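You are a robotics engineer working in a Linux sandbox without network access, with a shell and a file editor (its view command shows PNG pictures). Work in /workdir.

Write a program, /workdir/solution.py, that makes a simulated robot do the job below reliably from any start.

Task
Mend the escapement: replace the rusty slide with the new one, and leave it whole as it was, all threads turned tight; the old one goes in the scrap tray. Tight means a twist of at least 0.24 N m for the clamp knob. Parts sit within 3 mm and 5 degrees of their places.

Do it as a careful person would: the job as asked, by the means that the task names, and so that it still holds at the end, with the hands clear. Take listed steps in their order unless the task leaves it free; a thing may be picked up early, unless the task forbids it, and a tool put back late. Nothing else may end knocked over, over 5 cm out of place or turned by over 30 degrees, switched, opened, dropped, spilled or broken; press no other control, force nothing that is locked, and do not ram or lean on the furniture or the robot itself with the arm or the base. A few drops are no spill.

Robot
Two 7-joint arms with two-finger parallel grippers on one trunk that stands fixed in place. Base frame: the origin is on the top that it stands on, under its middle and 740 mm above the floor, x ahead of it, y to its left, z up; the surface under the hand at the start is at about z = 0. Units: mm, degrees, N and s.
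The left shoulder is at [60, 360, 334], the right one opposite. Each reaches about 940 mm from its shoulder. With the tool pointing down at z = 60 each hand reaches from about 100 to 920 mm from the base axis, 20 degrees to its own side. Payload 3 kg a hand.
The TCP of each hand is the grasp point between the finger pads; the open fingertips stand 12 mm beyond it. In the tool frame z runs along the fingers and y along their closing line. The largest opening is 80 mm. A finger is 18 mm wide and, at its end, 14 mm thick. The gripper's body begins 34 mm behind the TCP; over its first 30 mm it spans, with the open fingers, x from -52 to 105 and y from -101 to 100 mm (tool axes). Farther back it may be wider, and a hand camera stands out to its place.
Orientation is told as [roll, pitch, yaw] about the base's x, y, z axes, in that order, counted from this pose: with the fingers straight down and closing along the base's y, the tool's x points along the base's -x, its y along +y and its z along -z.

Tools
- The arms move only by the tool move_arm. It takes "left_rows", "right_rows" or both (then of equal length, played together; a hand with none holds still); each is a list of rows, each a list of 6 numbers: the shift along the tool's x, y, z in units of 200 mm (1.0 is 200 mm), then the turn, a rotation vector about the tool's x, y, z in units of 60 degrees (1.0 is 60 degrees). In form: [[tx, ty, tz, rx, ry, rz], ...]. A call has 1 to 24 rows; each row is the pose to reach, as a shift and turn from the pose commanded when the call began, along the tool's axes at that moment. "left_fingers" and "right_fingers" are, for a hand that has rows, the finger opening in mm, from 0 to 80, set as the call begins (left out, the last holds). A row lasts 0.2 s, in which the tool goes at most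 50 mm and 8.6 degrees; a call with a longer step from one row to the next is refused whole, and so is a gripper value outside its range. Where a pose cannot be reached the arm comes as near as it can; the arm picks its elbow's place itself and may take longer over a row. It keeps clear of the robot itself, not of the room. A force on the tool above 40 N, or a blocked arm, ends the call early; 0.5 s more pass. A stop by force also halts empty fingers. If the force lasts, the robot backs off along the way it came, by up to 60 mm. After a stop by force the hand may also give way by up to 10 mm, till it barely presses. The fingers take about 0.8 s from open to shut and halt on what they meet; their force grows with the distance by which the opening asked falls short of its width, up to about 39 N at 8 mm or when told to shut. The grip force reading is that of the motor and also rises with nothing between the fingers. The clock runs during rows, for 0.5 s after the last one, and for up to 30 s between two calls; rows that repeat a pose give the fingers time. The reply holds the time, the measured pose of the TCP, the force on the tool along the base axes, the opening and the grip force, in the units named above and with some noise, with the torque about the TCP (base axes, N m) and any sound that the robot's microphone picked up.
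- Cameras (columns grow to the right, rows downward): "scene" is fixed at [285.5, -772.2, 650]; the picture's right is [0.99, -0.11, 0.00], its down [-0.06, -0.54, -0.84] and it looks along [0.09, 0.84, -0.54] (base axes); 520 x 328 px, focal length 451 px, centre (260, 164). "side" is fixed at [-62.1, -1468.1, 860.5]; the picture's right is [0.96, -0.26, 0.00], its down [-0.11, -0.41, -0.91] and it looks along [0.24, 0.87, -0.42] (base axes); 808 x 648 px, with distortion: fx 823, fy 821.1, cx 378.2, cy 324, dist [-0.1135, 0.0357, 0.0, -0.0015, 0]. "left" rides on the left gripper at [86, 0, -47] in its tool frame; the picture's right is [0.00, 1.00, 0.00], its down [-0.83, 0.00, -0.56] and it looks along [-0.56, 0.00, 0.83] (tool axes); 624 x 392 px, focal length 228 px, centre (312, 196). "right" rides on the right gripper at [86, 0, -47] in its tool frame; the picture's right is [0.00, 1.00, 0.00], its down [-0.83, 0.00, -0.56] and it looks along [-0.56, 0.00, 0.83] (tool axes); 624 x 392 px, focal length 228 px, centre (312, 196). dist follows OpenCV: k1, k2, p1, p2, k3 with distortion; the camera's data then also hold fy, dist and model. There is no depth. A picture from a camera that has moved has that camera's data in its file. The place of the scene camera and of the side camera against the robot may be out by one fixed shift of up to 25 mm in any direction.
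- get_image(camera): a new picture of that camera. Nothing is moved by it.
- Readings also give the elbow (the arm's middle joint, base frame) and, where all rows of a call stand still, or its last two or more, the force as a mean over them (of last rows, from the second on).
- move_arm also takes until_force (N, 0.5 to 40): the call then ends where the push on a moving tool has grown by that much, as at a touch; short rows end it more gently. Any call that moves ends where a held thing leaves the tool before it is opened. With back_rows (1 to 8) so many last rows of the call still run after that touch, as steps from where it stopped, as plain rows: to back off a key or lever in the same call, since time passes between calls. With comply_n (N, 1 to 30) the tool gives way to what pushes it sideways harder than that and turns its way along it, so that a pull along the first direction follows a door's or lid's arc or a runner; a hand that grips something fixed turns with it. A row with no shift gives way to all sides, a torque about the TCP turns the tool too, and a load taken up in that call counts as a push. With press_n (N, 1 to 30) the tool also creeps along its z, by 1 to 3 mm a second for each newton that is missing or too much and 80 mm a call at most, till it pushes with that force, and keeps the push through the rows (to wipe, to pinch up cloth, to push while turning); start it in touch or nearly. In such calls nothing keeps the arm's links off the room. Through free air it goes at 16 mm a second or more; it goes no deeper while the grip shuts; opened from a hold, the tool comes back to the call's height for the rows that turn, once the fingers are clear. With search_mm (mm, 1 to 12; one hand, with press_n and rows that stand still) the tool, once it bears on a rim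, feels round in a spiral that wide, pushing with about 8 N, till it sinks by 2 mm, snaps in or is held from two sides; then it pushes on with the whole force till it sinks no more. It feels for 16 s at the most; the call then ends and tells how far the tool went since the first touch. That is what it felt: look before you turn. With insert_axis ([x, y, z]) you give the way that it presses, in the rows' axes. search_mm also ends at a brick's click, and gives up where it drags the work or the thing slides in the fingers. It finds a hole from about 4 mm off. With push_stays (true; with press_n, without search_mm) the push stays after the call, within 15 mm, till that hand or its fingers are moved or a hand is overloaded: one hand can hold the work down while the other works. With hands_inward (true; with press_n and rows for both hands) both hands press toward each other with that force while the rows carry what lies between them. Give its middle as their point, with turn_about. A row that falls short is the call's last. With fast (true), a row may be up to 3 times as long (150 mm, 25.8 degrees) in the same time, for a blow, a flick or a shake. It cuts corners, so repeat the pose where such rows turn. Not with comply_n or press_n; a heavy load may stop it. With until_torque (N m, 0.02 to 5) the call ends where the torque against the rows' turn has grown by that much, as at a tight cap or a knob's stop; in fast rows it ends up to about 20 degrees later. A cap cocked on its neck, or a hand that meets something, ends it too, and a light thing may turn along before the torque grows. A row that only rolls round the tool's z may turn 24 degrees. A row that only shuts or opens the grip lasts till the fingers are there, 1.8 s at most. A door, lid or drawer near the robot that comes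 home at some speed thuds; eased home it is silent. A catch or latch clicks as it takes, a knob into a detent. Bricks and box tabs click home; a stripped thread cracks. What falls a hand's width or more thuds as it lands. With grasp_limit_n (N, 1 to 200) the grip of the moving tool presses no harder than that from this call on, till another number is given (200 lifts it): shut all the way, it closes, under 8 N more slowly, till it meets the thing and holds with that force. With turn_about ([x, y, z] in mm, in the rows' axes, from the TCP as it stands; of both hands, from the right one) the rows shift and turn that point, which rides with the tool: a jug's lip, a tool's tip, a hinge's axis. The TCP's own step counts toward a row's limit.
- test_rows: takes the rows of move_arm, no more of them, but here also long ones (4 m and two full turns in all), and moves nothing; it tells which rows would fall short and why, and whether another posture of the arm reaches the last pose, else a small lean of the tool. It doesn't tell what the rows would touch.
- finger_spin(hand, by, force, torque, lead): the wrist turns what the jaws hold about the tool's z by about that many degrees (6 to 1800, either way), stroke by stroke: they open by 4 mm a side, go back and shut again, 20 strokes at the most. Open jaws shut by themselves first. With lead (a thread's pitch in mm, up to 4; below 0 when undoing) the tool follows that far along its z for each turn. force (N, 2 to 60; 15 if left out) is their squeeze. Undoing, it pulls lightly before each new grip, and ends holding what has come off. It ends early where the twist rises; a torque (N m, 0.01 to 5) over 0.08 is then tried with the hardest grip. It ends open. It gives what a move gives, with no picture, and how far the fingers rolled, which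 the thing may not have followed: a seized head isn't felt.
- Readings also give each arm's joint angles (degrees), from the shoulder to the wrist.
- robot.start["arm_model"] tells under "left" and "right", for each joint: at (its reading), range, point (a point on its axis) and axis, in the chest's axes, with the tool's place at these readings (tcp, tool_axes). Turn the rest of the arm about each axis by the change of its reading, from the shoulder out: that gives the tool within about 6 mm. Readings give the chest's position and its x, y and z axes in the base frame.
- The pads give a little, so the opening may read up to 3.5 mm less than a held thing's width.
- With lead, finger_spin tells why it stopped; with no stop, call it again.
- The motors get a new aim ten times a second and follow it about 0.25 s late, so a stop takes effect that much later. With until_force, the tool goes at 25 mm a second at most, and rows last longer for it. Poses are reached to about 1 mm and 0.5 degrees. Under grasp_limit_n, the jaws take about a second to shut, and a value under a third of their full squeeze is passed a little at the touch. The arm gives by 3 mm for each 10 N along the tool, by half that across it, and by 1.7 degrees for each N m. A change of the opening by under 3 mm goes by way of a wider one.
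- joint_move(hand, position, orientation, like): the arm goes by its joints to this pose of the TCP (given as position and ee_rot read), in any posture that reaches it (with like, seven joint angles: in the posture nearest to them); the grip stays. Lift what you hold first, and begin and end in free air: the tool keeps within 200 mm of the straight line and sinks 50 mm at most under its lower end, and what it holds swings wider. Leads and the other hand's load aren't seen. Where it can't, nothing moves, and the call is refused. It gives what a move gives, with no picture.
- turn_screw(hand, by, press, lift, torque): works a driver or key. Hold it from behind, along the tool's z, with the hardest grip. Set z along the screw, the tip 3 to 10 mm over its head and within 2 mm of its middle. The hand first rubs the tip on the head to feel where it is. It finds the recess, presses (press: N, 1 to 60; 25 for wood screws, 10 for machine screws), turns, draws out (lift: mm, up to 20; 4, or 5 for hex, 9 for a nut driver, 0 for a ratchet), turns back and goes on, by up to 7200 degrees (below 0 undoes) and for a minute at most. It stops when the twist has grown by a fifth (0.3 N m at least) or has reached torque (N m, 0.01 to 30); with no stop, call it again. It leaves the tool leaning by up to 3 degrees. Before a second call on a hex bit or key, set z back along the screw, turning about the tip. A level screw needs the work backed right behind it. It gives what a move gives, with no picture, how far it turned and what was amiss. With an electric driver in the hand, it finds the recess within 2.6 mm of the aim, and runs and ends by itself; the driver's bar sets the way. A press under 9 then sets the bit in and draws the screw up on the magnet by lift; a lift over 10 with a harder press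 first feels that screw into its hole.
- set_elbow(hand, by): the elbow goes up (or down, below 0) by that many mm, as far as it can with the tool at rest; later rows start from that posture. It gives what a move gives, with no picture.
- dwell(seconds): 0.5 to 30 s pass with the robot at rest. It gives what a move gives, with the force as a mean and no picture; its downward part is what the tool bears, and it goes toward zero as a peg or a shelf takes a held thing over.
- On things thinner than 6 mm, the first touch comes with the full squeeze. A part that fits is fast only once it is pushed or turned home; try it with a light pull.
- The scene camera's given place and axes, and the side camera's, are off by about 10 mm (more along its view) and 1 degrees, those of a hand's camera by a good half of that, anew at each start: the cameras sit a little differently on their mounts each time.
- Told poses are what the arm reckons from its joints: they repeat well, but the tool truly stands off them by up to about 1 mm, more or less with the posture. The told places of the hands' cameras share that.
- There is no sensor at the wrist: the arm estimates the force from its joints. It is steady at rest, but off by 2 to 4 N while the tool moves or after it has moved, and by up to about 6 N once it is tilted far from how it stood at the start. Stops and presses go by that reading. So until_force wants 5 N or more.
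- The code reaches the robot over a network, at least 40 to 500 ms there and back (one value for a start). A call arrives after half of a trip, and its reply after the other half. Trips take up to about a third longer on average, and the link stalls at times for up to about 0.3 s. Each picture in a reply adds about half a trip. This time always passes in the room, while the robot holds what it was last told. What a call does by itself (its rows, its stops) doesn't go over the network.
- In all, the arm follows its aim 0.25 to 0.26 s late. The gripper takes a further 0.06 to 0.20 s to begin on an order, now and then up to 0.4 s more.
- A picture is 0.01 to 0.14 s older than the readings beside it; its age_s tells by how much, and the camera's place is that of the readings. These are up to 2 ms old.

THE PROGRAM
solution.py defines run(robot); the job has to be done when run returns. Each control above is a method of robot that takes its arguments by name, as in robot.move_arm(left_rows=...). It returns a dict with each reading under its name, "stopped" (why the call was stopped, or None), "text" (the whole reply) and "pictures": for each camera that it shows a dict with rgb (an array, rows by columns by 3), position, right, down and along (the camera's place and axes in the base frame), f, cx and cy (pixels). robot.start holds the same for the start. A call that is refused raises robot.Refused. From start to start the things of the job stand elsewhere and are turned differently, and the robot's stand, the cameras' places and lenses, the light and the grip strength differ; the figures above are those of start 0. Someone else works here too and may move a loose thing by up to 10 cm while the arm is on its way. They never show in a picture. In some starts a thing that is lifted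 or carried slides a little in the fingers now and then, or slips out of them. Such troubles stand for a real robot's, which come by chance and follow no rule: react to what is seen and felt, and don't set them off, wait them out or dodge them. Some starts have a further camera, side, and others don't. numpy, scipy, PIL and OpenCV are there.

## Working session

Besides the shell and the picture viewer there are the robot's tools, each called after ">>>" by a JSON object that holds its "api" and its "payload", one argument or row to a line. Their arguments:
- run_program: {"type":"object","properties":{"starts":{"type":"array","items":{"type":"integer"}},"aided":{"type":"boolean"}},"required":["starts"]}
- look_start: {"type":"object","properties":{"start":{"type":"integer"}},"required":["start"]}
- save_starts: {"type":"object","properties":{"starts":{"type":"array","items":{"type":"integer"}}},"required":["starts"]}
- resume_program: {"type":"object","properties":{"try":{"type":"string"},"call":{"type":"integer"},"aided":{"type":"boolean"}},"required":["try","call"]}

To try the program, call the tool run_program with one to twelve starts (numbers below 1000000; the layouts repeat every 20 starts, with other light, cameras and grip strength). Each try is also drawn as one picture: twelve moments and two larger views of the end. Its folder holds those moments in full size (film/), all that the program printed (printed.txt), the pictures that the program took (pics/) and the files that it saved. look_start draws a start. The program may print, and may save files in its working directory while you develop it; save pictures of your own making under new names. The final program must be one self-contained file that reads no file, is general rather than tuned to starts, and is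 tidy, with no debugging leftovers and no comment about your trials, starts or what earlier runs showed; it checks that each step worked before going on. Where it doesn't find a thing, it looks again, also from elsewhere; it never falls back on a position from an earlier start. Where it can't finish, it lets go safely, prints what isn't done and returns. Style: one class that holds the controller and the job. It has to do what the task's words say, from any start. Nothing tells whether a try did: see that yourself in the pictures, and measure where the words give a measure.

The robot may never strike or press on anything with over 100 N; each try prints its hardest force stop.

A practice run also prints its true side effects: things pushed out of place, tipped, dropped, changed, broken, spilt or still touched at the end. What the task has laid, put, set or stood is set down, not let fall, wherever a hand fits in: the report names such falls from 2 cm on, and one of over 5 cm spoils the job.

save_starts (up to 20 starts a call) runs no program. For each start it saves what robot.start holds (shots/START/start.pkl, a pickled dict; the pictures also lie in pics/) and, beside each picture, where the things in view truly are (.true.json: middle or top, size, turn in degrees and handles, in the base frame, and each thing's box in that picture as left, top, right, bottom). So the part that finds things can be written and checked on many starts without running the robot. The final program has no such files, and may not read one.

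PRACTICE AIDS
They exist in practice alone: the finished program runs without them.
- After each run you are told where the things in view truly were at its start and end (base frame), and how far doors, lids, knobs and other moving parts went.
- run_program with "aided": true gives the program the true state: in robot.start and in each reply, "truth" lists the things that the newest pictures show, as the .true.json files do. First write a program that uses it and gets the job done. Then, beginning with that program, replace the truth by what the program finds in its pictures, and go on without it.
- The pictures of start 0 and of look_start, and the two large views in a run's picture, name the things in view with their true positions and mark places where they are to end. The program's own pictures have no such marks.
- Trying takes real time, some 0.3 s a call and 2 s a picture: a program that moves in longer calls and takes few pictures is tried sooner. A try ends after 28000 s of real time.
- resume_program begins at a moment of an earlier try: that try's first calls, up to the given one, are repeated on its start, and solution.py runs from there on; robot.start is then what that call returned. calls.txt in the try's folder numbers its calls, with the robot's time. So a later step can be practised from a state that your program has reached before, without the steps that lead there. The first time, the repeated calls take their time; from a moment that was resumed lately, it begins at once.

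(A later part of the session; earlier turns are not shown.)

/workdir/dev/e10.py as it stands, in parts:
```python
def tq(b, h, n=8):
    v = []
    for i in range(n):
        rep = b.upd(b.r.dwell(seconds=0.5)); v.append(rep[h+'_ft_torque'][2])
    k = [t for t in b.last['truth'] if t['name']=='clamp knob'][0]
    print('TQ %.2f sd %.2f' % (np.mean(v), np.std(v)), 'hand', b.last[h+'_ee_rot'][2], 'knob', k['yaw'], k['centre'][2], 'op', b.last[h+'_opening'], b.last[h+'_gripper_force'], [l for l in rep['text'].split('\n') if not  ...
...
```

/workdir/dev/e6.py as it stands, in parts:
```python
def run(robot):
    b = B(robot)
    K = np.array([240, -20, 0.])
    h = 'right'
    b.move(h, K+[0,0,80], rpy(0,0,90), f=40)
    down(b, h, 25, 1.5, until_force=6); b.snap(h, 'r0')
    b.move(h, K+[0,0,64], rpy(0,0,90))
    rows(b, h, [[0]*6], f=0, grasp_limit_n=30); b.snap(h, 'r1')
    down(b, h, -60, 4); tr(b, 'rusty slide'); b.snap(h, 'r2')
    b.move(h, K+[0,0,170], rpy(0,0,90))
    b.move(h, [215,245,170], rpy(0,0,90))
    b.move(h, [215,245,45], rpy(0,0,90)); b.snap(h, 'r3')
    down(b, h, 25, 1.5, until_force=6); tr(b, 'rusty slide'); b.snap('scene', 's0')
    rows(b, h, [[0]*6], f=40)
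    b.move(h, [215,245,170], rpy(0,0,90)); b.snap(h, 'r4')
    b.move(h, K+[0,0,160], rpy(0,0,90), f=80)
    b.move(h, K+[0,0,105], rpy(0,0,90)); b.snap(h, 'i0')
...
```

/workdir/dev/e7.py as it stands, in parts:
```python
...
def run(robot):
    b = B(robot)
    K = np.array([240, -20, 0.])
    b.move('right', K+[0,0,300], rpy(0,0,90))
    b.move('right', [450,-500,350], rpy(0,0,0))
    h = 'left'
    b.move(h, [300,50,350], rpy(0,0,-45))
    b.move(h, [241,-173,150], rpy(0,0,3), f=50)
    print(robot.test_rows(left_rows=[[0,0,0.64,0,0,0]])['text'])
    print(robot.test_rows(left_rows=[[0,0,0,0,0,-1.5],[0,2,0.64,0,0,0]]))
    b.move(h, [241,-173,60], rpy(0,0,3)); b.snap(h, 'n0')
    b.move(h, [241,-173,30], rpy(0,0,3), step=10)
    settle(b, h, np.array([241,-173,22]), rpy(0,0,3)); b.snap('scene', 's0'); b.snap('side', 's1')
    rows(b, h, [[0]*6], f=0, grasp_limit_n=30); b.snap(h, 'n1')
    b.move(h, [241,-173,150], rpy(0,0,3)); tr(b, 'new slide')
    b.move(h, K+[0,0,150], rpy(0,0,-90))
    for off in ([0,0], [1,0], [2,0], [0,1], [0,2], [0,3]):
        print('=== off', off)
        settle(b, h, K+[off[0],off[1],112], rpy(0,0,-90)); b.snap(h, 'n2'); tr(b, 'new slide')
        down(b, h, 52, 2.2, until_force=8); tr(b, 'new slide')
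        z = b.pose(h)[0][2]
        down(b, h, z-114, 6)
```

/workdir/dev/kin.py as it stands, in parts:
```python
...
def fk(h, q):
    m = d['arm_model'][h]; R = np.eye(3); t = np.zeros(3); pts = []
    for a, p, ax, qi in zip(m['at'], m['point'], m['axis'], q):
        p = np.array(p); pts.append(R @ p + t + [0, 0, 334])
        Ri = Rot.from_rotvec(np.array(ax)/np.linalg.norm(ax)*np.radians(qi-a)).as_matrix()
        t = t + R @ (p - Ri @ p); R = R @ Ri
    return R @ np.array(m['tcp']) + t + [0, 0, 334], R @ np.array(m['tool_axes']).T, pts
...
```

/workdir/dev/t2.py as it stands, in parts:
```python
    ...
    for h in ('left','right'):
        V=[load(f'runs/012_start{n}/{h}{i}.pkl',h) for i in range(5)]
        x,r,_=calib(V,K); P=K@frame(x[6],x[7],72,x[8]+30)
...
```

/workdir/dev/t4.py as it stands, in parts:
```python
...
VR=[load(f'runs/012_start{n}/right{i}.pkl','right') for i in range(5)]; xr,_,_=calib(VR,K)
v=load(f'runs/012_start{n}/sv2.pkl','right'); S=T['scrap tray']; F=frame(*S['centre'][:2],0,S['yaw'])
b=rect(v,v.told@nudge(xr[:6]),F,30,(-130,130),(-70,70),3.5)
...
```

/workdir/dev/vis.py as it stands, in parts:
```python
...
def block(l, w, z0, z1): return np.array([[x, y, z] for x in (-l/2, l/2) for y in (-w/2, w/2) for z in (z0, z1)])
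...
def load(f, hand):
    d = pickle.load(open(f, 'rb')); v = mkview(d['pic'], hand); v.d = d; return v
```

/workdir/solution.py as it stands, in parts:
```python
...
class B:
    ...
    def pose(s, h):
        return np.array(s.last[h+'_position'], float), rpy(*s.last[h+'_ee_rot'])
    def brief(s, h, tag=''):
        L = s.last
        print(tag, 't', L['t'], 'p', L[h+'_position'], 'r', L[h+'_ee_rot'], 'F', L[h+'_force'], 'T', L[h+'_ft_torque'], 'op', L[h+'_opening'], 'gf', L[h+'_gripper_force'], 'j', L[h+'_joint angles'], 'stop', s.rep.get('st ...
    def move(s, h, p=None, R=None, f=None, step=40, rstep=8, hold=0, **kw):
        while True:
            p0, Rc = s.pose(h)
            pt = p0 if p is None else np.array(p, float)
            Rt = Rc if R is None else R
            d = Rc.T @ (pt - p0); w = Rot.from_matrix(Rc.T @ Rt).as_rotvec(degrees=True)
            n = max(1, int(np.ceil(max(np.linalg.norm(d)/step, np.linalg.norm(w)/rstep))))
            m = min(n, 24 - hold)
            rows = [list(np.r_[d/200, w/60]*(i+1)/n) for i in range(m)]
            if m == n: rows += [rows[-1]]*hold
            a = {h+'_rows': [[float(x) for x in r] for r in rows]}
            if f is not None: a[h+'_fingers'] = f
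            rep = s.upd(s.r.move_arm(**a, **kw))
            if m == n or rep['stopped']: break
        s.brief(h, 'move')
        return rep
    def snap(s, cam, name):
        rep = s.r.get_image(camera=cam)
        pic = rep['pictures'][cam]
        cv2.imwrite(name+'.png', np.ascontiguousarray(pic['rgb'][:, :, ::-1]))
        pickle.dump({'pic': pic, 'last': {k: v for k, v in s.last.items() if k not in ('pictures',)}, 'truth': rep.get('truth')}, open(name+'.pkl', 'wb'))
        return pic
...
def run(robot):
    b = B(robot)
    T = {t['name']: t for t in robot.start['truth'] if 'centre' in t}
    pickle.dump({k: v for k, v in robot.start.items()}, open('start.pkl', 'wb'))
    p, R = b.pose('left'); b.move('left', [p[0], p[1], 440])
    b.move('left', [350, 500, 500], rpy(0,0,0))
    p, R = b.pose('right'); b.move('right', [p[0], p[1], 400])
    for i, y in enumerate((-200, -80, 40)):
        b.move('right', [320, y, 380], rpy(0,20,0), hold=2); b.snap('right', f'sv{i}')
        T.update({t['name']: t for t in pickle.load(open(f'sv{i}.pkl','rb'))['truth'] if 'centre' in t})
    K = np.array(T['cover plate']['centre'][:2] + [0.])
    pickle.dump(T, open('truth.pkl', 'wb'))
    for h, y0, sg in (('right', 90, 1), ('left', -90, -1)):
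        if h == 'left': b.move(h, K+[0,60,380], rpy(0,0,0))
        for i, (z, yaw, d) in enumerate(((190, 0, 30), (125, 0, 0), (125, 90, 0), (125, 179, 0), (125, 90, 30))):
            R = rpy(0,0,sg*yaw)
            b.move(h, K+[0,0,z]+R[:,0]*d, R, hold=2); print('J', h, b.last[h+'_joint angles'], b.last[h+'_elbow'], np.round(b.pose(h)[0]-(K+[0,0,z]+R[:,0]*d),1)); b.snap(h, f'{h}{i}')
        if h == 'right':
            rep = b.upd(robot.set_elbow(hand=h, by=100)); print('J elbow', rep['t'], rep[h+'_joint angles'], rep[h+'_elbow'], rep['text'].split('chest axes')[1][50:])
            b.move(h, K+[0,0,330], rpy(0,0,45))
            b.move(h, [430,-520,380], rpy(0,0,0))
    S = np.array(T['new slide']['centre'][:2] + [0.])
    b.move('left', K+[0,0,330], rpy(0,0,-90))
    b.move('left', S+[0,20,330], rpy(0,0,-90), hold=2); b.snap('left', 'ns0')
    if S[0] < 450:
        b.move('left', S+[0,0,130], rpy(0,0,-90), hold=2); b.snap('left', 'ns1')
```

View /workdir/v/m.png

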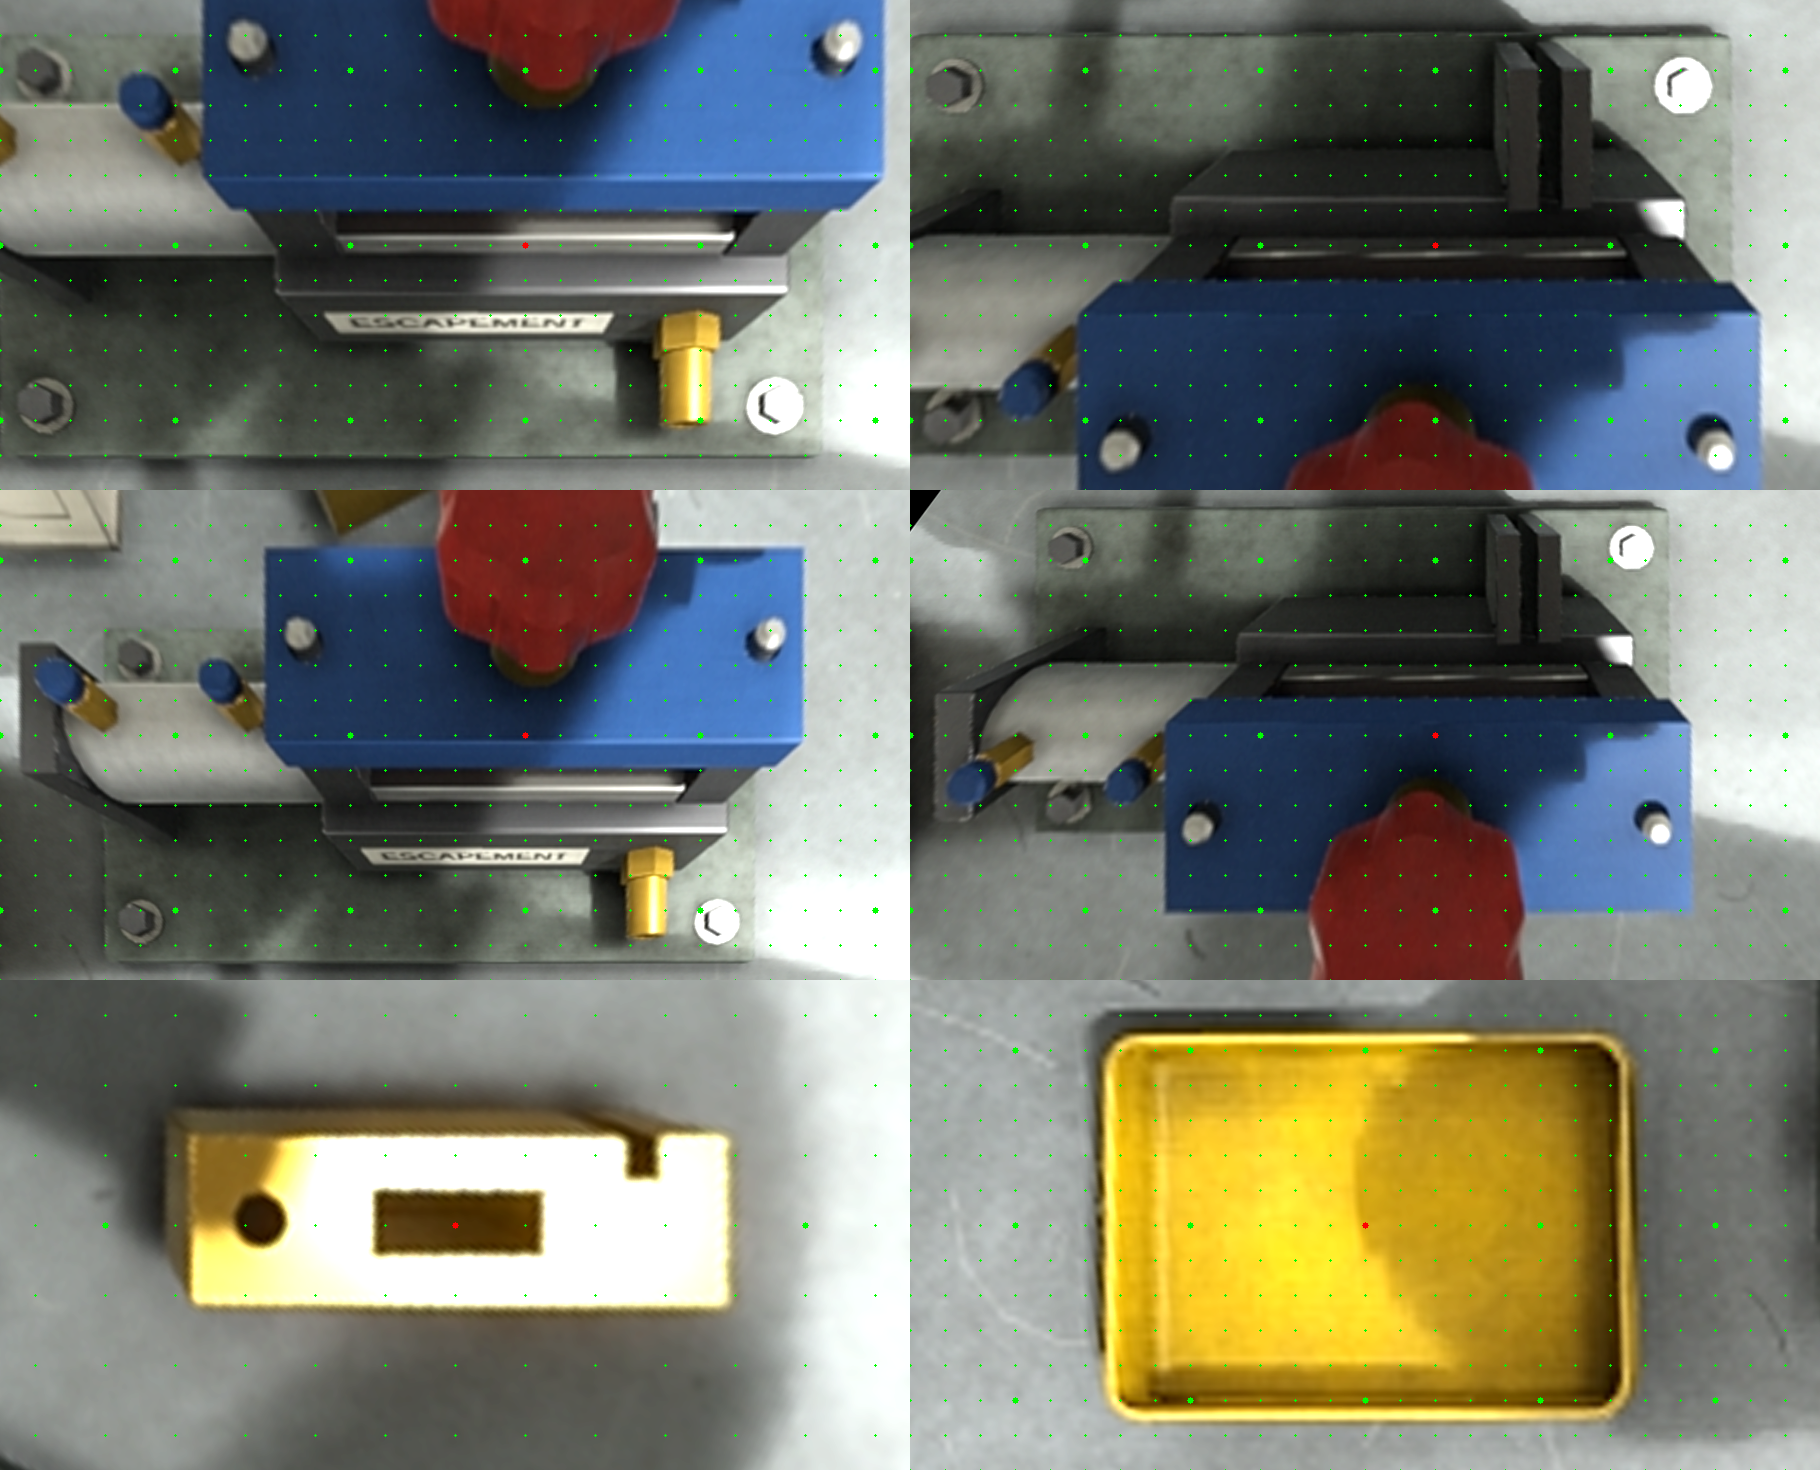

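```bash
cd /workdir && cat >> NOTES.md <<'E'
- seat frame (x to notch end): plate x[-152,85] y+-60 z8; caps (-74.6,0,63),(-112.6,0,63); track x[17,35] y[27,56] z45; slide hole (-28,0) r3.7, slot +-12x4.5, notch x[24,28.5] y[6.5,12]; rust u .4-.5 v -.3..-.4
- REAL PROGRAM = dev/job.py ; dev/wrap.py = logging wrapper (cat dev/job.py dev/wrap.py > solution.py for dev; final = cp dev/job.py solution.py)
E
cat > dev/job.py <<'E'
"""Mend the escapement: exchange its rusty slide for the new one.

Lengths are in mm, angles in degrees, and poses are 4 x 4 matrices in the base frame.
A part's frame lies in the middle of its underside, with x along its length. The seat
frame lies on the table under the escapement's stud, with x away from the cylinder.
"""

from dataclasses import dataclass
from types import SimpleNamespace

import cv2
import numpy as np
from numpy.linalg import inv, norm
from scipy import ndimage
from scipy.optimize import least_squares
from scipy.spatial.transform import Rotation


def frame(x=0.0, y=0.0, z=0.0, yaw=0.0):
    """A level pose."""
    c, s = np.cos(np.radians(yaw)), np.sin(np.radians(yaw))
    return np.array([[c, -s, 0, x], [s, c, 0, y], [0, 0, 1, z], [0, 0, 0, 1.0]])


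def motion(step):
    """The pose given by a shift and a rotation vector."""
    pose = np.eye(4)
    pose[:3, :3] = cv2.Rodrigues(np.radians(np.array(step[3:], float)))[0]
    pose[:3, 3] = step[:3]
    return pose


def step_between(start, end):
    """The shift and rotation vector from one pose to another, in the axes of the first."""
    change = inv(start) @ end
    return np.r_[change[:3, 3], Rotation.from_matrix(change[:3, :3]).as_rotvec(degrees=True)]


def raised(pose, height):
    return frame(z=height) @ pose


def placed(pose, points):
    return np.asarray(points, float) @ pose[:3, :3].T + pose[:3, 3]


def heading(pose):
    return np.degrees(np.arctan2(-pose[0, 1], pose[1, 1]))


def wrapped(angle):
    return (angle + 180) % 360 - 180


def prism(outline, *levels):
    """The corners of a convex solid: an outline repeated at each (height, scale)."""
    return np.array([(x * scale, y * scale, z) for z, scale in levels for x, y in outline])


def rectangle(length, width):
    return [(x * length / 2, y * width / 2) for x in (-1, 1) for y in (-1, 1)]


def ring(angles, radii):
    return np.c_[np.cos(np.radians(angles)) * radii, np.sin(np.radians(angles)) * radii]


def roof(x0, x1, y0, y1, z):
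    """Points that cover the top of a block."""
    return np.array([(x, y, z) for x in np.linspace(x0, x1, int((x1 - x0) / 8) + 2)
                     for y in np.linspace(y0, y1, int((y1 - y0) / 8) + 2)])


@dataclass(frozen=True, eq=False)
class Part:
    name: str
    size: tuple         # length, width, height
    solids: dict        # for each of its colours, the convex pieces that have it
    seat: float = 0.0   # height of its underside in the escapement
    grip: float = 0.0   # height of the TCP over its underside


LOBES = np.r_[-30:31:10, 150:211:10]
BAR = [prism(rectangle(76, 24), (0, 1), (20, 1))]
KNOB = Part('clamp knob', (36, 36, 30), {
    'red': [prism(ring(LOBES + turn, 17.5 + 1.5 * np.cos(np.radians(6 * LOBES))),
                  (17.5, 1), (26.6, 1), (30, 0.82)) for turn in (30, 90, 150)],
    'brass': [prism(ring(np.r_[0:360:20], 9), (0, 1), (17.5, 1))]}, seat=72.5, grip=22)
COVER = Part('cover plate', (116, 42, 10),
             {'blue': [prism(rectangle(116, 42), (0, 1), (10, 1))]}, seat=63, grip=14)
OLD_SLIDE = Part('rusty slide', (76, 24, 20), {'rust': BAR}, seat=42, grip=22)
NEW_SLIDE = Part('new slide', (76, 24, 20), {'brass': BAR}, seat=42, grip=22)
TRAY = Part('scrap tray', (150, 110, 30),
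            {'yellow': [prism(rectangle(150, 100) + rectangle(140, 110), (0, 0.95), (30, 1))]})

TRAY_FLOOR = 4.0
SLIDE_HOLE = np.array([-28.0, 0.0, 20.0])
CYLINDER_CAPS = np.array([[-74.6, 0.0, 63.0], [-112.6, 0.0, 63.0]])
STUD_TOP = 86.0
THREAD_START = 80.0
THREAD_PITCH = 1.25
TIGHT = 0.45            # N m; well above the 0.24 that is asked for
ESCAPEMENT = np.vstack([roof(-155, 87, -62, 62, 14), roof(-60, 60, -28, 28, 76),
                        roof(-19, 19, -19, 19, 103), roof(-140, -60, -18, 18, 66),
                        roof(15, 37, 28, 58, 46), roof(32, 48, -57, -28, 30)])
LEAFLET_SIZE = (200.0, 440.0, 270.0)

HANDS = ('left', 'right')
DOWN = np.diag([-1.0, 1.0, -1.0, 1.0])
HOME = {'left': frame(350, 500, 480) @ DOWN, 'right': frame(430, -520, 380) @ DOWN}
FITTING_TURN = {'left': 0, 'right': 180}    # the hand's yaw on a part that it fits
OVERVIEW = motion([0, 0, 380, 0, 20, 0]) @ DOWN
MARGIN = 10.0
STROKE = 180.0

# How far a fit may move a pose along and about the part's axes; 0 holds it.
LYING = (50, 50, 0, 0, 0, 50)
HELD = (10, 1.5, 10, 1, 10, 1)
WELL_SEEN = 0.6


class EscapementRepair:
    """Takes the escapement apart, swaps the slides and puts it together again.

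    A step that goes wrong raises RuntimeError and is tried again from a new look.
    """

    def __init__(self, robot):
        self.robot = robot
        self.state = dict(robot.start)
        self.aim = {hand: self.tcp(hand) for hand in HANDS}
        self.mount = {hand: inv(self.tcp(hand)) @ self.told_pose(robot.start['pictures'][hand])
                      for hand in HANDS}
        self.camera_error = {hand: np.eye(4) for hand in HANDS}
        self.model = robot.start['arm_model']
        self.shoulder = {hand: np.array(self.model[hand]['point'][0][:2]) for hand in HANDS}
        self.seat = {}
        self.places = {}
        self.leaflet = np.empty((0, 3))
        self.held = None

    # ---------------------------------------------------------------- moving

    def tcp(self, hand):
        pose = frame(*self.state[hand + '_position'])
        pose[:3, :3] = Rotation.from_euler('xyz', self.state[hand + '_ee_rot'], degrees=True).as_matrix()
        return pose @ DOWN

    def rows(self, hand, poses):
        """The rows that lead through these poses, with turns of over 180 degrees kept whole."""
        rows = [np.zeros(6)]
        for pose in poses:
            step = step_between(self.aim[hand], pose)
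            if step[3:] @ rows[-1][3:] < 0 and norm(step[3:] - rows[-1][3:]) > 180:
                step[3:] *= 1 - 360 / norm(step[3:])
            rows.append(step)
        return [(step / (200, 200, 200, 60, 60, 60)).tolist() for step in rows[1:]]

    def play(self, hand, poses, fingers=None, **options):
        """Runs the hand through closely spaced poses; tells why it stopped early, if it did."""
        if fingers is not None:
            options[hand + '_fingers'] = float(fingers)
        for first in range(0, len(poses), 24):
            batch = poses[first:first + 24]
            self.state.update(self.robot.move_arm(**{hand + '_rows': self.rows(hand, batch)}, **options))
            error = step_between(batch[-1], self.tcp(hand))
            lost = self.state['stopped'] or norm(error[:3]) > 5 or norm(error[3:]) > 3
            self.aim[hand] = batch[-1] @ motion(error * (1.0 if lost else 0.4))
            if self.state['stopped']:
                break
        return self.state['stopped']

    def move(self, hand, *goals, stride=45.0, swing=8.0, **options):
        """Goes straight from goal to goal; tells why it stopped early, if it did."""
        poses, here = [], self.aim[hand]
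        for goal in goals:
            step = step_between(here, goal)
            count = int(max(norm(step[:3]) / stride, norm(step[3:]) / swing)) + 1
            poses += [here @ motion(step * (i + 1) / count) for i in range(count)]
            here = goal
        return self.play(hand, poses, **options)

    def go(self, hand, *goals, **options):
        """A move through free air, which has to arrive."""
        stopped = self.move(hand, *goals, goals[-1], **options)
        error = step_between(goals[-1], self.tcp(hand))
        if stopped or norm(error[:3]) > 4 or norm(error[3:]) > 3:
            raise RuntimeError(f'the {hand} hand did not arrive ({stopped or "out of reach"})')

    def feel(self, hand, goal, force=8.0):
        """Creeps toward the goal; tells whether something was touched on the way."""
        return bool(self.move(hand, goal, stride=3.5, until_force=force))

    def set_fingers(self, hand, opening, force=200.0):
        self.play(hand, [self.aim[hand]], fingers=opening, grasp_limit_n=force)

    # ---------------------------------------------------------------- planning

    def polar(self, hand, pose):
        """Distance and bearing from the hand's shoulder."""
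        x, y = pose[:2, 3] - self.shoulder[hand]
        return np.hypot(x, y), np.degrees(np.arctan2(y, x))

    def wrist_turn(self, hand, goal):
        """The change of yaw to the goal that suits the last joint, and the room left to that joint."""
        low, high = self.model[hand]['range'][-1]
        sense = np.sign(self.model[hand]['axis'][-1][2])
        sweep = self.polar(hand, goal)[1] - self.polar(hand, self.aim[hand])[1]
        middle = sweep + sense * ((low + high) / 2 - self.state[hand + '_joint angles'][-1])
        off_middle = wrapped(heading(goal) - heading(self.aim[hand]) - middle)
        return middle + off_middle, (high - low) / 2 - abs(off_middle)

    def obstacles(self, without=None, robot=False):
        """Points on top of all that stands on the table."""
        points = [self.leaflet] + [placed(seat, ESCAPEMENT) for seat in list(self.seat.values())[:1]]
        for part, pose in self.places.items():
            if part is not without:
                length, width, height = part.size
                points.append(placed(pose, roof(-length / 2, length / 2, -width / 2, width / 2, height)))
        if robot:
            column = np.c_[ring(np.r_[0:360:10], 70), np.full(36, 400)]
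            points += [column + (x, y, 0) for x, y in (*self.shoulder.values(), (0, 0))]
        return np.vstack(points)

    def clearance(self, hand, pose, obstacles, opening=80.0, loaded=False):
        """The gap between the obstacles and the hand, with all that is above it."""
        near = obstacles[norm(obstacles[:, :2] - pose[:2, 3], axis=1) < 240]
        if not len(near):
            return 100.0
        x, y, z = placed(inv(pose), near).T
        boxes = [(-10, 10, opening / 2 + 15, 12), (-15, 15, opening / 2 + 45, -14),
                 (-52, 40, 101, -34), (0, 105, 45, -32)] + [(-60, 60, 22, 25)] * loaded
        gaps = [np.maximum([np.maximum(x0 - x, x - x1), abs(y) - half, z - z1], 0) for x0, x1, half, z1 in boxes]
        wrist = pose[:2, 3] - 60 * ring([self.polar(hand, pose)[1]], 1)[0]
        gaps.append(np.maximum([norm(near[:, :2] - wrist, axis=1) - 85, 0 * z, z + 140], 0))
        return norm(gaps, axis=1).min()

    def route(self, hand, goal):
        """Way points up, round the shoulder at the lowest free height, and down to the goal."""
        here = self.aim[hand]
        turn = self.wrist_turn(hand, goal)[0]
        tilt = step_between(frame(yaw=turn) @ here, goal) * (0, 0, 0, 1, 1, 1)
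        ends = np.array([self.polar(hand, here), self.polar(hand, goal)])
        count = min(int(max(norm((goal - here)[:2, 3]) / 40, abs(turn) / 15)) + 1, 20)
        way = []
        for share in np.linspace(0, 1, count + 1):
            radius, bearing = ends[0] + share * (ends[1] - ends[0])
            pose = frame(yaw=share * turn) @ here @ motion(share * tilt)
            pose[:3, 3] = (*(self.shoulder[hand] + ring([bearing], radius)[0]), 0)
            way.append(pose)
        obstacles = self.obstacles(self.held and self.held.part)
        height = max(here[2, 3], goal[2, 3])
        while height < 330 and any(self.clearance(hand, raised(pose, height), obstacles, loaded=bool(self.held))
                                   < MARGIN for pose in way):
            height += 10
        way = [raised(pose, height) for pose in way]
        return [way[0], *way, way[-1], goal]

    def reaches(self, hand, goal):
        reply = self.robot.test_rows(**{hand + '_rows': self.rows(hand, self.route(hand, goal)[1:])})
        return 'fall short' not in reply['text']

    def comfort(self, hand, goal, obstacles, opening, loaded=False):
        """How well the hand can stand at the goal; below zero it can't."""
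        radius = self.polar(hand, goal)[0]
        return min(self.clearance(hand, goal, obstacles, opening, loaded) - MARGIN,
                   self.wrist_turn(hand, goal)[1] - 5, radius - 295, (820 - radius) / 5, 30)

    def travel(self, hand, goal, **options):
        self.go(hand, *self.route(hand, goal), stride=35.0 if self.held else 48.0, **options)

    def make_room_for(self, hand):
        other = HANDS[hand == 'left']
        if norm((self.aim[other] - HOME[other])[:3, 3]) > 20:
            self.travel(other, HOME[other])

    # ---------------------------------------------------------------- seeing

    @staticmethod
    def told_pose(picture):
        pose = frame(*picture['position'])
        pose[:3, :3] = Rotation.from_matrix(np.c_[picture['right'], picture['down'], picture['along']]).as_matrix()
        return pose

    def look(self, hand):
        """A new picture from the hand's camera, with a mask and a strength for each colour."""
        picture = self.robot.get_image(camera=hand)['pictures'][hand]
        r, g, b = cv2.split(cv2.GaussianBlur(np.asarray(picture['rgb'], np.float32), (0, 0), 0.7) + 6)
        glare = np.maximum(np.minimum(r, g) - max(200, np.percentile(g, 80) + 25), 0)
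        r, b = r / np.median(r / g), b / np.median(b / g)
        u, v = np.log(r / g), np.log(b / g)
        colours = {
            'blue': ((v - u > 0.45) & (v > 0.18), b - r),
            'red': ((u > 0.62) & (v > -0.42), r - g),
            'rust': ((u > 0.22) & (u < 0.8) & (v < -0.12) & (u + 0.7 * v > 0), r - 1.3 * g + 0.3 * b),
            'brass': (((v < -0.33) & (u > 0.02) & (u + 0.7 * v < 0)) | (glare > 10),
                      np.maximum((r + g) / 2 - b, 0) + 2 * glare),
            'yellow': ((v < -1.0) & (u < 0.5), g - b)}
        return SimpleNamespace(hand=hand, told=self.told_pose(picture), focal=picture['f'], grey=g,
                               centre=np.array([picture['cx'], picture['cy']]) - 0.5, colours=colours, blobs={})

    def camera(self, view):
        return view.told @ self.camera_error[view.hand]

    def project(self, view, points):
        camera = self.camera(view)
        local = (points - camera[:3, 3]) @ camera[:3, :3]
        return local[:, :2] / np.maximum(local[:, 2:], 5) * view.focal + view.centre

    def back_project(self, view, pixels, height):
        camera = self.camera(view)
        rays = np.c_[(pixels - view.centre) / view.focal, np.ones(len(pixels))] @ camera[:3, :3].T
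        return camera[:3, 3] + rays * ((height - camera[2, 3]) / np.minimum(rays[:, 2], -0.05))[:, None]

    def sample(self, view, image, points):
        return ndimage.map_coordinates(image, self.project(view, points).T[::-1], order=1, mode='nearest')

    @staticmethod
    def blobs(view, colour):
        """The outer edge of each patch of a colour, to a fraction of a pixel."""
        if colour not in view.blobs:
            mask, strength = view.colours[colour]
            mask = cv2.morphologyEx(mask.astype(np.uint8), cv2.MORPH_CLOSE, np.ones((3, 3), np.uint8))
            across = np.linspace(-2.5, 2.5, 11)
            view.blobs[colour] = []
            for contour in cv2.findContours(mask, cv2.RETR_EXTERNAL, cv2.CHAIN_APPROX_NONE)[0]:
                if cv2.contourArea(contour) < 25:
                    continue
                edge = ndimage.gaussian_filter1d(contour[:, 0].astype(float), 1.5, axis=0, mode='wrap')
                normal = (np.roll(edge, -1, 0) - np.roll(edge, 1, 0))[:, ::-1] * (-1, 1)
                normal /= norm(normal, axis=1, keepdims=True) + 1e-6
                for _ in range(2):
                    line = edge[:, None] + across[:, None] * normal[:, None]
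                    level = ndimage.map_coordinates(strength, [line[..., 1], line[..., 0]], order=1, mode='nearest')
                    fall = level[:, :1] - level[:, -1:]
                    inside = np.clip((level - level[:, -1:]) / np.maximum(fall, 1), 0, 1)
                    edge = edge + normal * np.clip((inside.sum(1, keepdims=True) - 5.5) / 2, -1.2, 1.2)
                clear = (fall[:, 0] > 4) & (edge > 2).all(1) & (edge < np.subtract(mask.shape[::-1], 3)).all(1)
                if clear.sum() > 10:
                    view.blobs[colour].append(edge[clear])
        return view.blobs[colour]

    def off_outline(self, view, pieces, pose, pixels):
        """How far pixels lie outside the silhouette of a solid; below zero, inside it."""
        distances = []
        for piece in pieces:
            corners = self.project(view, placed(pose, piece))
            corners = corners[cv2.convexHull(corners.astype(np.float32), returnPoints=False)[:, 0]]
            normals = (np.roll(corners, -1, 0) - corners)[:, ::-1] * (1, -1)
            normals /= norm(normals, axis=1, keepdims=True) + 1e-9
            distances.append((pixels @ normals.T - (corners * normals).sum(1)).max(1))
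        return np.min(distances, axis=0)

    def support(self, part, view, pose):
        """The share of the part's outline that the picture bears out."""
        colour, pieces = next(iter(part.solids.items()))
        edges = np.vstack([np.empty((0, 2)), *self.blobs(view, colour)])
        hull = cv2.convexHull(self.project(view, placed(pose, np.vstack(pieces))).astype(np.float32))[:, 0]
        length = abs(np.roll(hull, 1, 0) - hull).max(1).sum()
        return (abs(self.off_outline(view, pieces, pose, edges)) < 1.3).sum() / length

    def fit(self, part, views, guess, freedom, reach=25.0, calibrate=False):
        """Moves a pose until the part's outline meets the coloured edges within reach (pixels).

        Returns the pose and its support. With calibrate, the camera's place on the hand is fitted too.
        """
        marks = []
        for view in views:
            for colour, pieces in part.solids.items():
                edges = np.vstack([np.empty((0, 2)), *self.blobs(view, colour)])
                marks.append((view, pieces, edges[abs(self.off_outline(view, pieces, guess, edges)) < reach]))
        spread = np.r_[freedom, (8, 8, 8, 0.6, 0.6, 0.6) if calibrate else np.zeros(6)]
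        free = spread > 0

        def adopt(values):
            change = np.zeros(12)
            change[free] = values * spread[free]
            if calibrate:
                self.camera_error[views[0].hand] = motion(change[6:])
            return guess @ motion(change[:6])

        def misfit(values, scale):
            pose = adopt(values)
            gaps = np.concatenate([self.off_outline(view, pieces, pose, edges) for view, pieces, edges in marks])
            return np.r_[0.5 * gaps / np.hypot(1, gaps / scale), values]

        values = np.zeros(free.sum())
        for scale in (reach / 2, reach / 6, 1.5, 0.7):
            values = least_squares(misfit, values, args=(scale,), xtol=1e-4, ftol=1e-4, max_nfev=25).x
        pose = adopt(values)
        return pose, np.mean([self.support(part, view, pose) for view in views])

    def spot(self, part, views, height=0.0, freedom=LYING):
        """Searches whole pictures for a part that lies at this height; its pose, or None."""
        view, (length, width, tall) = views[0], part.size
        eye = self.camera(view)[:3, 3]
        best, best_support = None, WELL_SEEN
        for edge in self.blobs(view, next(iter(part.solids))):
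            ground = self.back_project(view, edge, height + 0.6 * tall)
            (x, y), sides, yaw = cv2.minAreaRect(ground[:, :2].astype(np.float32))
            if not (0.7 * length < max(sides) < 1.5 * length + tall and 0.6 * width < min(sides) < width + 3 * tall):
                continue
            sight = ground.mean(0) - eye
            if (norm(np.cross(self.leaflet - eye, sight / norm(sight)), axis=1) < 6).any():
                continue
            yaw += 90 * (sides[0] < sides[1])
            for turn in (0, 20, 40) if part is KNOB else (0,):
                pose, support = self.fit(part, views, frame(x, y, height, yaw + turn), freedom, reach=15)
                if support > best_support:
                    best, best_support = pose, support
        return best

    def oriented(self, part, view, pose):
        """Of the poses that share an outline, the one that the part has."""
        if part is NEW_SLIDE:
            patch = np.c_[ring(np.r_[0:360:60], 1.5), np.zeros(6)] + SLIDE_HOLE
            return min((pose, pose @ frame(yaw=180)),
                       key=lambda end: self.sample(view, view.grey, placed(end, patch)).mean())
        period = 60 if part is KNOB else 180
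        turn = wrapped(heading(self.places.get(part, pose)) - heading(pose))
        return pose @ frame(yaw=period * round(turn / period))

    def textured_points(self, views):
        """Points in space, from three pictures taken side by side."""
        def window(image):
            return cv2.blur(image, (7, 7))

        details = [cv2.Sobel(np.log(view.grey), cv2.CV_32F, 1, 0, scale=1 / 8) for view in views]
        energy = window(details[0] ** 2) + 1e-4
        corners = views[0].centre + np.array(rectangle(200, 120))
        eye = self.camera(views[0])[2, 3]
        heights = eye - 1 / np.linspace(1 / (eye + 15), 1 / (eye - 230), 100)
        matches = np.ones((len(heights), *energy.shape), np.float32)
        for match, height in zip(matches, heights):
            plane = self.back_project(views[0], corners, height)
            for view, detail in zip(views[1:], details[1:]):
                warp = cv2.getPerspectiveTransform(np.float32(self.project(view, plane)), np.float32(corners))
                other = cv2.warpPerspective(detail, warp, energy.shape[::-1])
                np.minimum(match, 2 * window(details[0] * other) / (energy + window(other ** 2)), out=match)
        level, best = matches.argmax(0), matches.max(0)
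        rival = np.zeros_like(best)
        for index, match in enumerate(matches):
            rival = np.maximum(rival, match * (abs(level - index) > 4))
        sure = (best > 0.6) & (rival < best - 0.2)
        return self.back_project(views[0], np.argwhere(sure)[:, ::-1], heights[level[sure]])

    def map_leaflet(self, views):
        """Finds the leaflet as the largest steep plane and notes the room that it takes."""
        points = self.textured_points(views)
        points = points[(points[:, 2] > 35) & (abs(placed(inv(self.seat['right']), points)[:, 1]) > 70)]
        if len(points) < 200:
            return
        design, face = np.c_[points[:, :2], np.ones(len(points))], np.zeros(len(points), bool)
        for trio in np.random.default_rng(0).integers(len(points), size=(300, 3)):
            plane = np.linalg.lstsq(design[trio], points[trio, 2], rcond=None)[0]
            on_plane = abs(design @ plane - points[:, 2]) < 4 * np.hypot(1, norm(plane[:2]))
            if 0.8 < norm(plane[:2]) < 8 and on_plane.sum() > face.sum():
                face = on_plane
        if face.sum() < 200:
            return
        plane = np.linalg.lstsq(design[face], points[face, 2], rcond=None)[0]
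        slope = norm(plane[:2])
        foot = frame(yaw=np.degrees(np.arctan2(plane[1], plane[0]))) @ frame(-plane[2] / slope)
        depth, width, height = LEAFLET_SIZE
        near_end = np.percentile(placed(inv(foot), points[face])[:, 1], 0.5) - 8
        tent = roof(-4, depth, near_end, near_end + width, 0)
        tent[:, 2] = np.minimum((tent[:, 0] + 8) * slope, height)
        self.leaflet = placed(foot, tent)

    def overview(self, hand, x, y):
        self.make_room_for(hand)
        self.travel(hand, frame(x, y) @ OVERVIEW, fingers=80)
        return self.look(hand)

    def search(self, part):
        """Looks over the table, from one place after another, for a part that lies on it."""
        stands = [('left', 320, -60), ('left', 420, -200), ('left', 380, 60),
                  ('right', 320, -200), ('right', 500, -350), ('right', 300, 150)]
        stands.sort(key=lambda stand: norm((self.aim[stand[0]] - HOME[stand[0]])[:3, 3]) < 20)
        for stand in stands:
            view = self.overview(*stand)
            pose = self.spot(part, [view])
            if pose is not None:
                self.places[part] = self.oriented(part, view, pose)
                return
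        raise RuntimeError(f'the {part.name} was not found')

    def still_there(self, hand, part):
        """Looks at a part afresh and notes its place; tells whether that is near the last one."""
        view, last = self.look(hand), self.places[part]
        pose, support = self.fit(part, [view], last, LYING)
        if support < WELL_SEEN:
            pose = self.spot(part, [view])
        if pose is None:
            self.search(part)
            return False
        self.places[part] = self.oriented(part, view, pose)
        change = step_between(last, self.places[part])
        return norm(change[:3]) < 8 and norm(change[3:]) < (31 if part is KNOB else 8)

    def calibrate(self, hand, seat):
        """Finds the camera's true place on the hand, and the seat, from views all round the cover."""
        self.make_room_for(hand)
        side = 1 if hand == 'left' else -1
        views = []
        for height, turn in ((190, 90), (125, 90), (125, -85), (125, 0)):
            self.travel(hand, seat @ frame(z=height, yaw=FITTING_TURN[hand] + side * turn) @ DOWN, fingers=80)
            views.append(self.look(hand))
        cover, support = self.fit(COVER, views, raised(seat, COVER.seat), LYING, reach=50, calibrate=True)
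        if support < WELL_SEEN:
            raise RuntimeError(f'the {hand} camera could not be calibrated on the cover')
        self.seat[hand] = raised(cover, -COVER.seat)
        return views

    def survey(self):
        """Finds the escapement, the leaflet, the tray and the new slide."""
        for x in (320, 260, 400):
            views = [self.overview('right', x, y) for y in (-160, -70, 20)]
            views.insert(0, views.pop(1))
            cover = self.spot(COVER, views, COVER.seat, freedom=(50, 50, 20, 0, 0, 50))
            if cover is not None:
                break
        else:
            raise RuntimeError('the escapement was not found')
        seat = frame(*cover[:2, 3], 0, heading(cover))
        around = np.vstack([CYLINDER_CAPS + (x, y, 0) for x in range(-8, 9, 2) for y in range(-8, 9, 2)])
        seat = max((seat, seat @ frame(yaw=180)), key=lambda end: sum(
            self.sample(view, view.colours['blue'][1], placed(raised(end, cover[2, 3] - COVER.seat), around)).sum()
            for view in views))
        self.calibrate('right', seat)
        self.map_leaflet(views)
        for part in (TRAY, NEW_SLIDE):
            for view in views:
                pose = self.spot(part, [view])
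                if pose is not None:
                    self.places[part] = self.oriented(part, view, pose)
                    break
            else:
                self.search(part)
        self.calibrate('left', self.seat['right'])

    # ---------------------------------------------------------------- handling

    @staticmethod
    def grip(part, turn=0.0):
        """The hand's pose in the frame of a part that it holds."""
        return frame(z=part.grip, yaw=turn) @ DOWN

    @staticmethod
    def opening(part, turn=0.0):
        """An opening that passes the part with room to spare."""
        angle = np.radians(turn if part is not KNOB else 0)
        return min(part.size[1] * abs(np.cos(angle)) + part.size[0] * abs(np.sin(angle)) + 22, 80)

    def close_on(self, hand, part, turn=0.0, force=200.0):
        self.set_fingers(hand, 0, force)
        square = 90 * round(turn / 90) if part is not KNOB else 0
        width = part.size[0 if square % 180 else 1]
        self.held = SimpleNamespace(hand=hand, part=part, width=width, turn=square,
                                    pose=inv(self.grip(part, square)), opening=self.opening(part, square))
        self.feel_hold()

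    def feel_hold(self):
        held = self.held
        if not -5 < self.state[held.hand + '_opening'] - held.width < 2.5:
            self.let_go()
            raise RuntimeError(f'the {held.part.name} is not between the fingers')

    def see_hold(self):
        """Measures how the part sits in the fingers."""
        self.feel_hold()
        held = self.held
        view = self.look(held.hand)
        tool = view.told @ inv(self.mount[held.hand])
        freedom = np.array(HELD, float)
        if held.turn % 180:
            freedom = freedom[[1, 0, 2, 4, 3, 5]]
        if held.part is KNOB:
            freedom[5] = 20
        best, best_support = None, WELL_SEEN
        for shift, pitch in ((0, 0), (10, 0), (-10, 0), (0, 15), (0, -15)):
            guess = tool @ motion([shift, 0, 0, 0, pitch, 0]) @ held.pose
            pose, support = self.fit(held.part, [view], guess, freedom)
            if support > best_support:
                best, best_support = pose, support
            if best_support > 0.8:
                break
        if best is None:
            raise RuntimeError(f'the {held.part.name} is not seen in the fingers')
        held.pose = inv(tool) @ best

    def let_go(self):
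        held, self.held = self.held, None
        self.set_fingers(held.hand, held.opening)

    def rise(self, hand, height):
        self.go(hand, raised(self.aim[hand], max(height - self.aim[hand][2, 3], 0)), stride=20.0)

    def choose_grip(self, part, wanted):
        """A hand and a turn that can take the part: one of the wanted ones if possible."""
        obstacles = self.obstacles(part, robot=True)
        turns = (0, 180, 90, 270, 25, -25, 155, 205) if part.size[0] < 80 else (0, 180, 15, -15, 165, 195)
        spare = [(hand, turn) for turn in turns for hand in HANDS]
        for options in (wanted, spare[:4], spare[4:8], spare[8:]):
            goals = {(hand, turn): self.places[part] @ self.grip(part, turn) for hand, turn in options}
            ease = {(hand, turn): self.comfort(hand, goal, obstacles, self.opening(part, turn))
                    for (hand, turn), goal in goals.items()}
            for hand, turn in sorted((option for option in options if ease[option] >= 0), key=lambda o: -ease[o]):
                self.make_room_for(hand)
                if self.reaches(hand, goals[hand, turn]):
                    return hand, turn
        raise RuntimeError(f'no hand can get at the {part.name}')

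    def pick_up(self, part, wanted):
        """Takes a loose part, looking at it twice on the way down; returns the hand and turn used."""
        if part not in self.places:
            self.search(part)
        for _ in range(5):
            hand, turn = self.choose_grip(part, wanted)
            grip = self.grip(part, turn)
            just_above = part.size[2] + 20 - part.grip
            self.travel(hand, raised(self.places[part] @ grip, 85), fingers=self.opening(part, turn))
            if not self.still_there(hand, part):
                continue
            self.go(hand, raised(self.places[part] @ grip, just_above), stride=25.0)
            if not self.still_there(hand, part):
                continue
            self.go(hand, raised(self.places[part] @ grip, just_above - 3))
            if self.feel(hand, self.places[part] @ grip, force=10):
                self.rise(hand, self.aim[hand][2, 3] + 40)
                continue
            self.close_on(hand, part, turn)
            self.rise(hand, self.aim[hand][2, 3] + 20)
            self.feel_hold()
            return hand, turn
        raise RuntimeError(f'the {part.name} could not be taken up')

    def put_down(self, place):
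        """Sets the held part down by touch and notes where it lies."""
        hand, part = self.held.hand, self.held.part
        self.see_hold()
        goal = place @ inv(self.held.pose)
        self.go(hand, raised(goal, 8), stride=25.0)
        if not self.feel(hand, raised(goal, -10), force=7):
            raise RuntimeError(f'nothing was felt under the {part.name}')
        self.feel_hold()
        self.let_go()
        self.places[part] = place
        self.rise(hand, place[2, 3] + 90)

    def carry_over(self, options):
        """Brings the held part over the first of these places that the hand can reach; returns it."""
        hand = self.held.hand
        for place in options[:12]:
            goal = place @ inv(self.held.pose)
            if self.reaches(hand, goal):
                self.travel(hand, raised(goal, 45))
                return place
        raise RuntimeError(f'there is no place in reach for the {self.held.part.name}')

    def set_aside(self):
        """Lays the held part on a free spot from which the left hand can take it to the escapement."""
        hand, part = self.held.hand, self.held.part
        obstacles = self.obstacles(part, robot=True)
        others = [pose[:2, 3] for other, pose in self.places.items() if other is not part]
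        options = []
        for x in range(180, 541, 30):
            for y in range(-330, 61, 30):
                if any(norm(other - (x, y)) < 110 for other in others):
                    continue
                for yaw in range(0, 360, 45):
                    place = frame(x, y, 0, heading(self.seat['left']) + yaw)
                    goal = place @ inv(self.held.pose)
                    ease = min(self.comfort(hand, goal, obstacles, self.held.opening, loaded=True),
                               self.comfort('left', place @ self.grip(part), obstacles, self.opening(part)))
                    way = norm((goal - self.aim[hand])[:2, 3]) + norm((place - self.seat['left'])[:2, 3])
                    if ease >= 0:
                        options.append((way + abs(self.wrist_turn(hand, goal)[0]) / 2 - 8 * ease, place))
        options.sort(key=lambda option: option[0])
        self.put_down(self.carry_over([place for _, place in options]))

    def lift_off(self, hand, part):
        """Grips a part in the escapement and draws it straight up."""
        grip = raised(self.seat[hand], part.seat) @ self.grip(part, FITTING_TURN[hand])
        self.make_room_for(hand)
        self.travel(hand, raised(grip, 110 - grip[2, 3]), fingers=self.opening(part))
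        self.go(hand, raised(grip, 20), stride=20.0)
        if self.feel(hand, grip, force=10):
            raise RuntimeError(f'the fingers were stopped on their way to the {part.name}')
        if part is COVER:
            cover, support = self.fit(COVER, [self.look(hand)], raised(self.seat[hand], COVER.seat), LYING)
            if support > WELL_SEEN:
                self.seat[hand] = raised(cover, -COVER.seat)
        self.close_on(hand, part, FITTING_TURN[hand])
        if self.move(hand, raised(self.aim[hand], STUD_TOP + 10 - part.seat), stride=5.0, until_force=20):
            self.feel_hold()
            raise RuntimeError(f'the {part.name} does not come off')
        self.feel_hold()

    def fetch(self, part, hands):
        """Takes a part in a grip in which it can be fitted, by way of a free spot if need be."""
        wanted = [(hand, FITTING_TURN[hand]) for hand in hands]
        if part is KNOB:
            wanted = [('left', turn) for turn in range(0, 360, 60)]
        while self.pick_up(part, wanted) not in wanted:
            self.set_aside()

    def insert(self, depth):
        """Lowers the held part over the stud until its underside is down at this height."""
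        hand, part = self.held.hand, self.held.part
        self.travel(hand, raised(self.seat[hand], STUD_TOP + 14) @ self.grip(part, FITTING_TURN[hand]))
        for dx, dy in [(0, 0), (0, 0), *ring(np.r_[0:360:90], 1.0), *ring(np.r_[45:360:90], 1.8)]:
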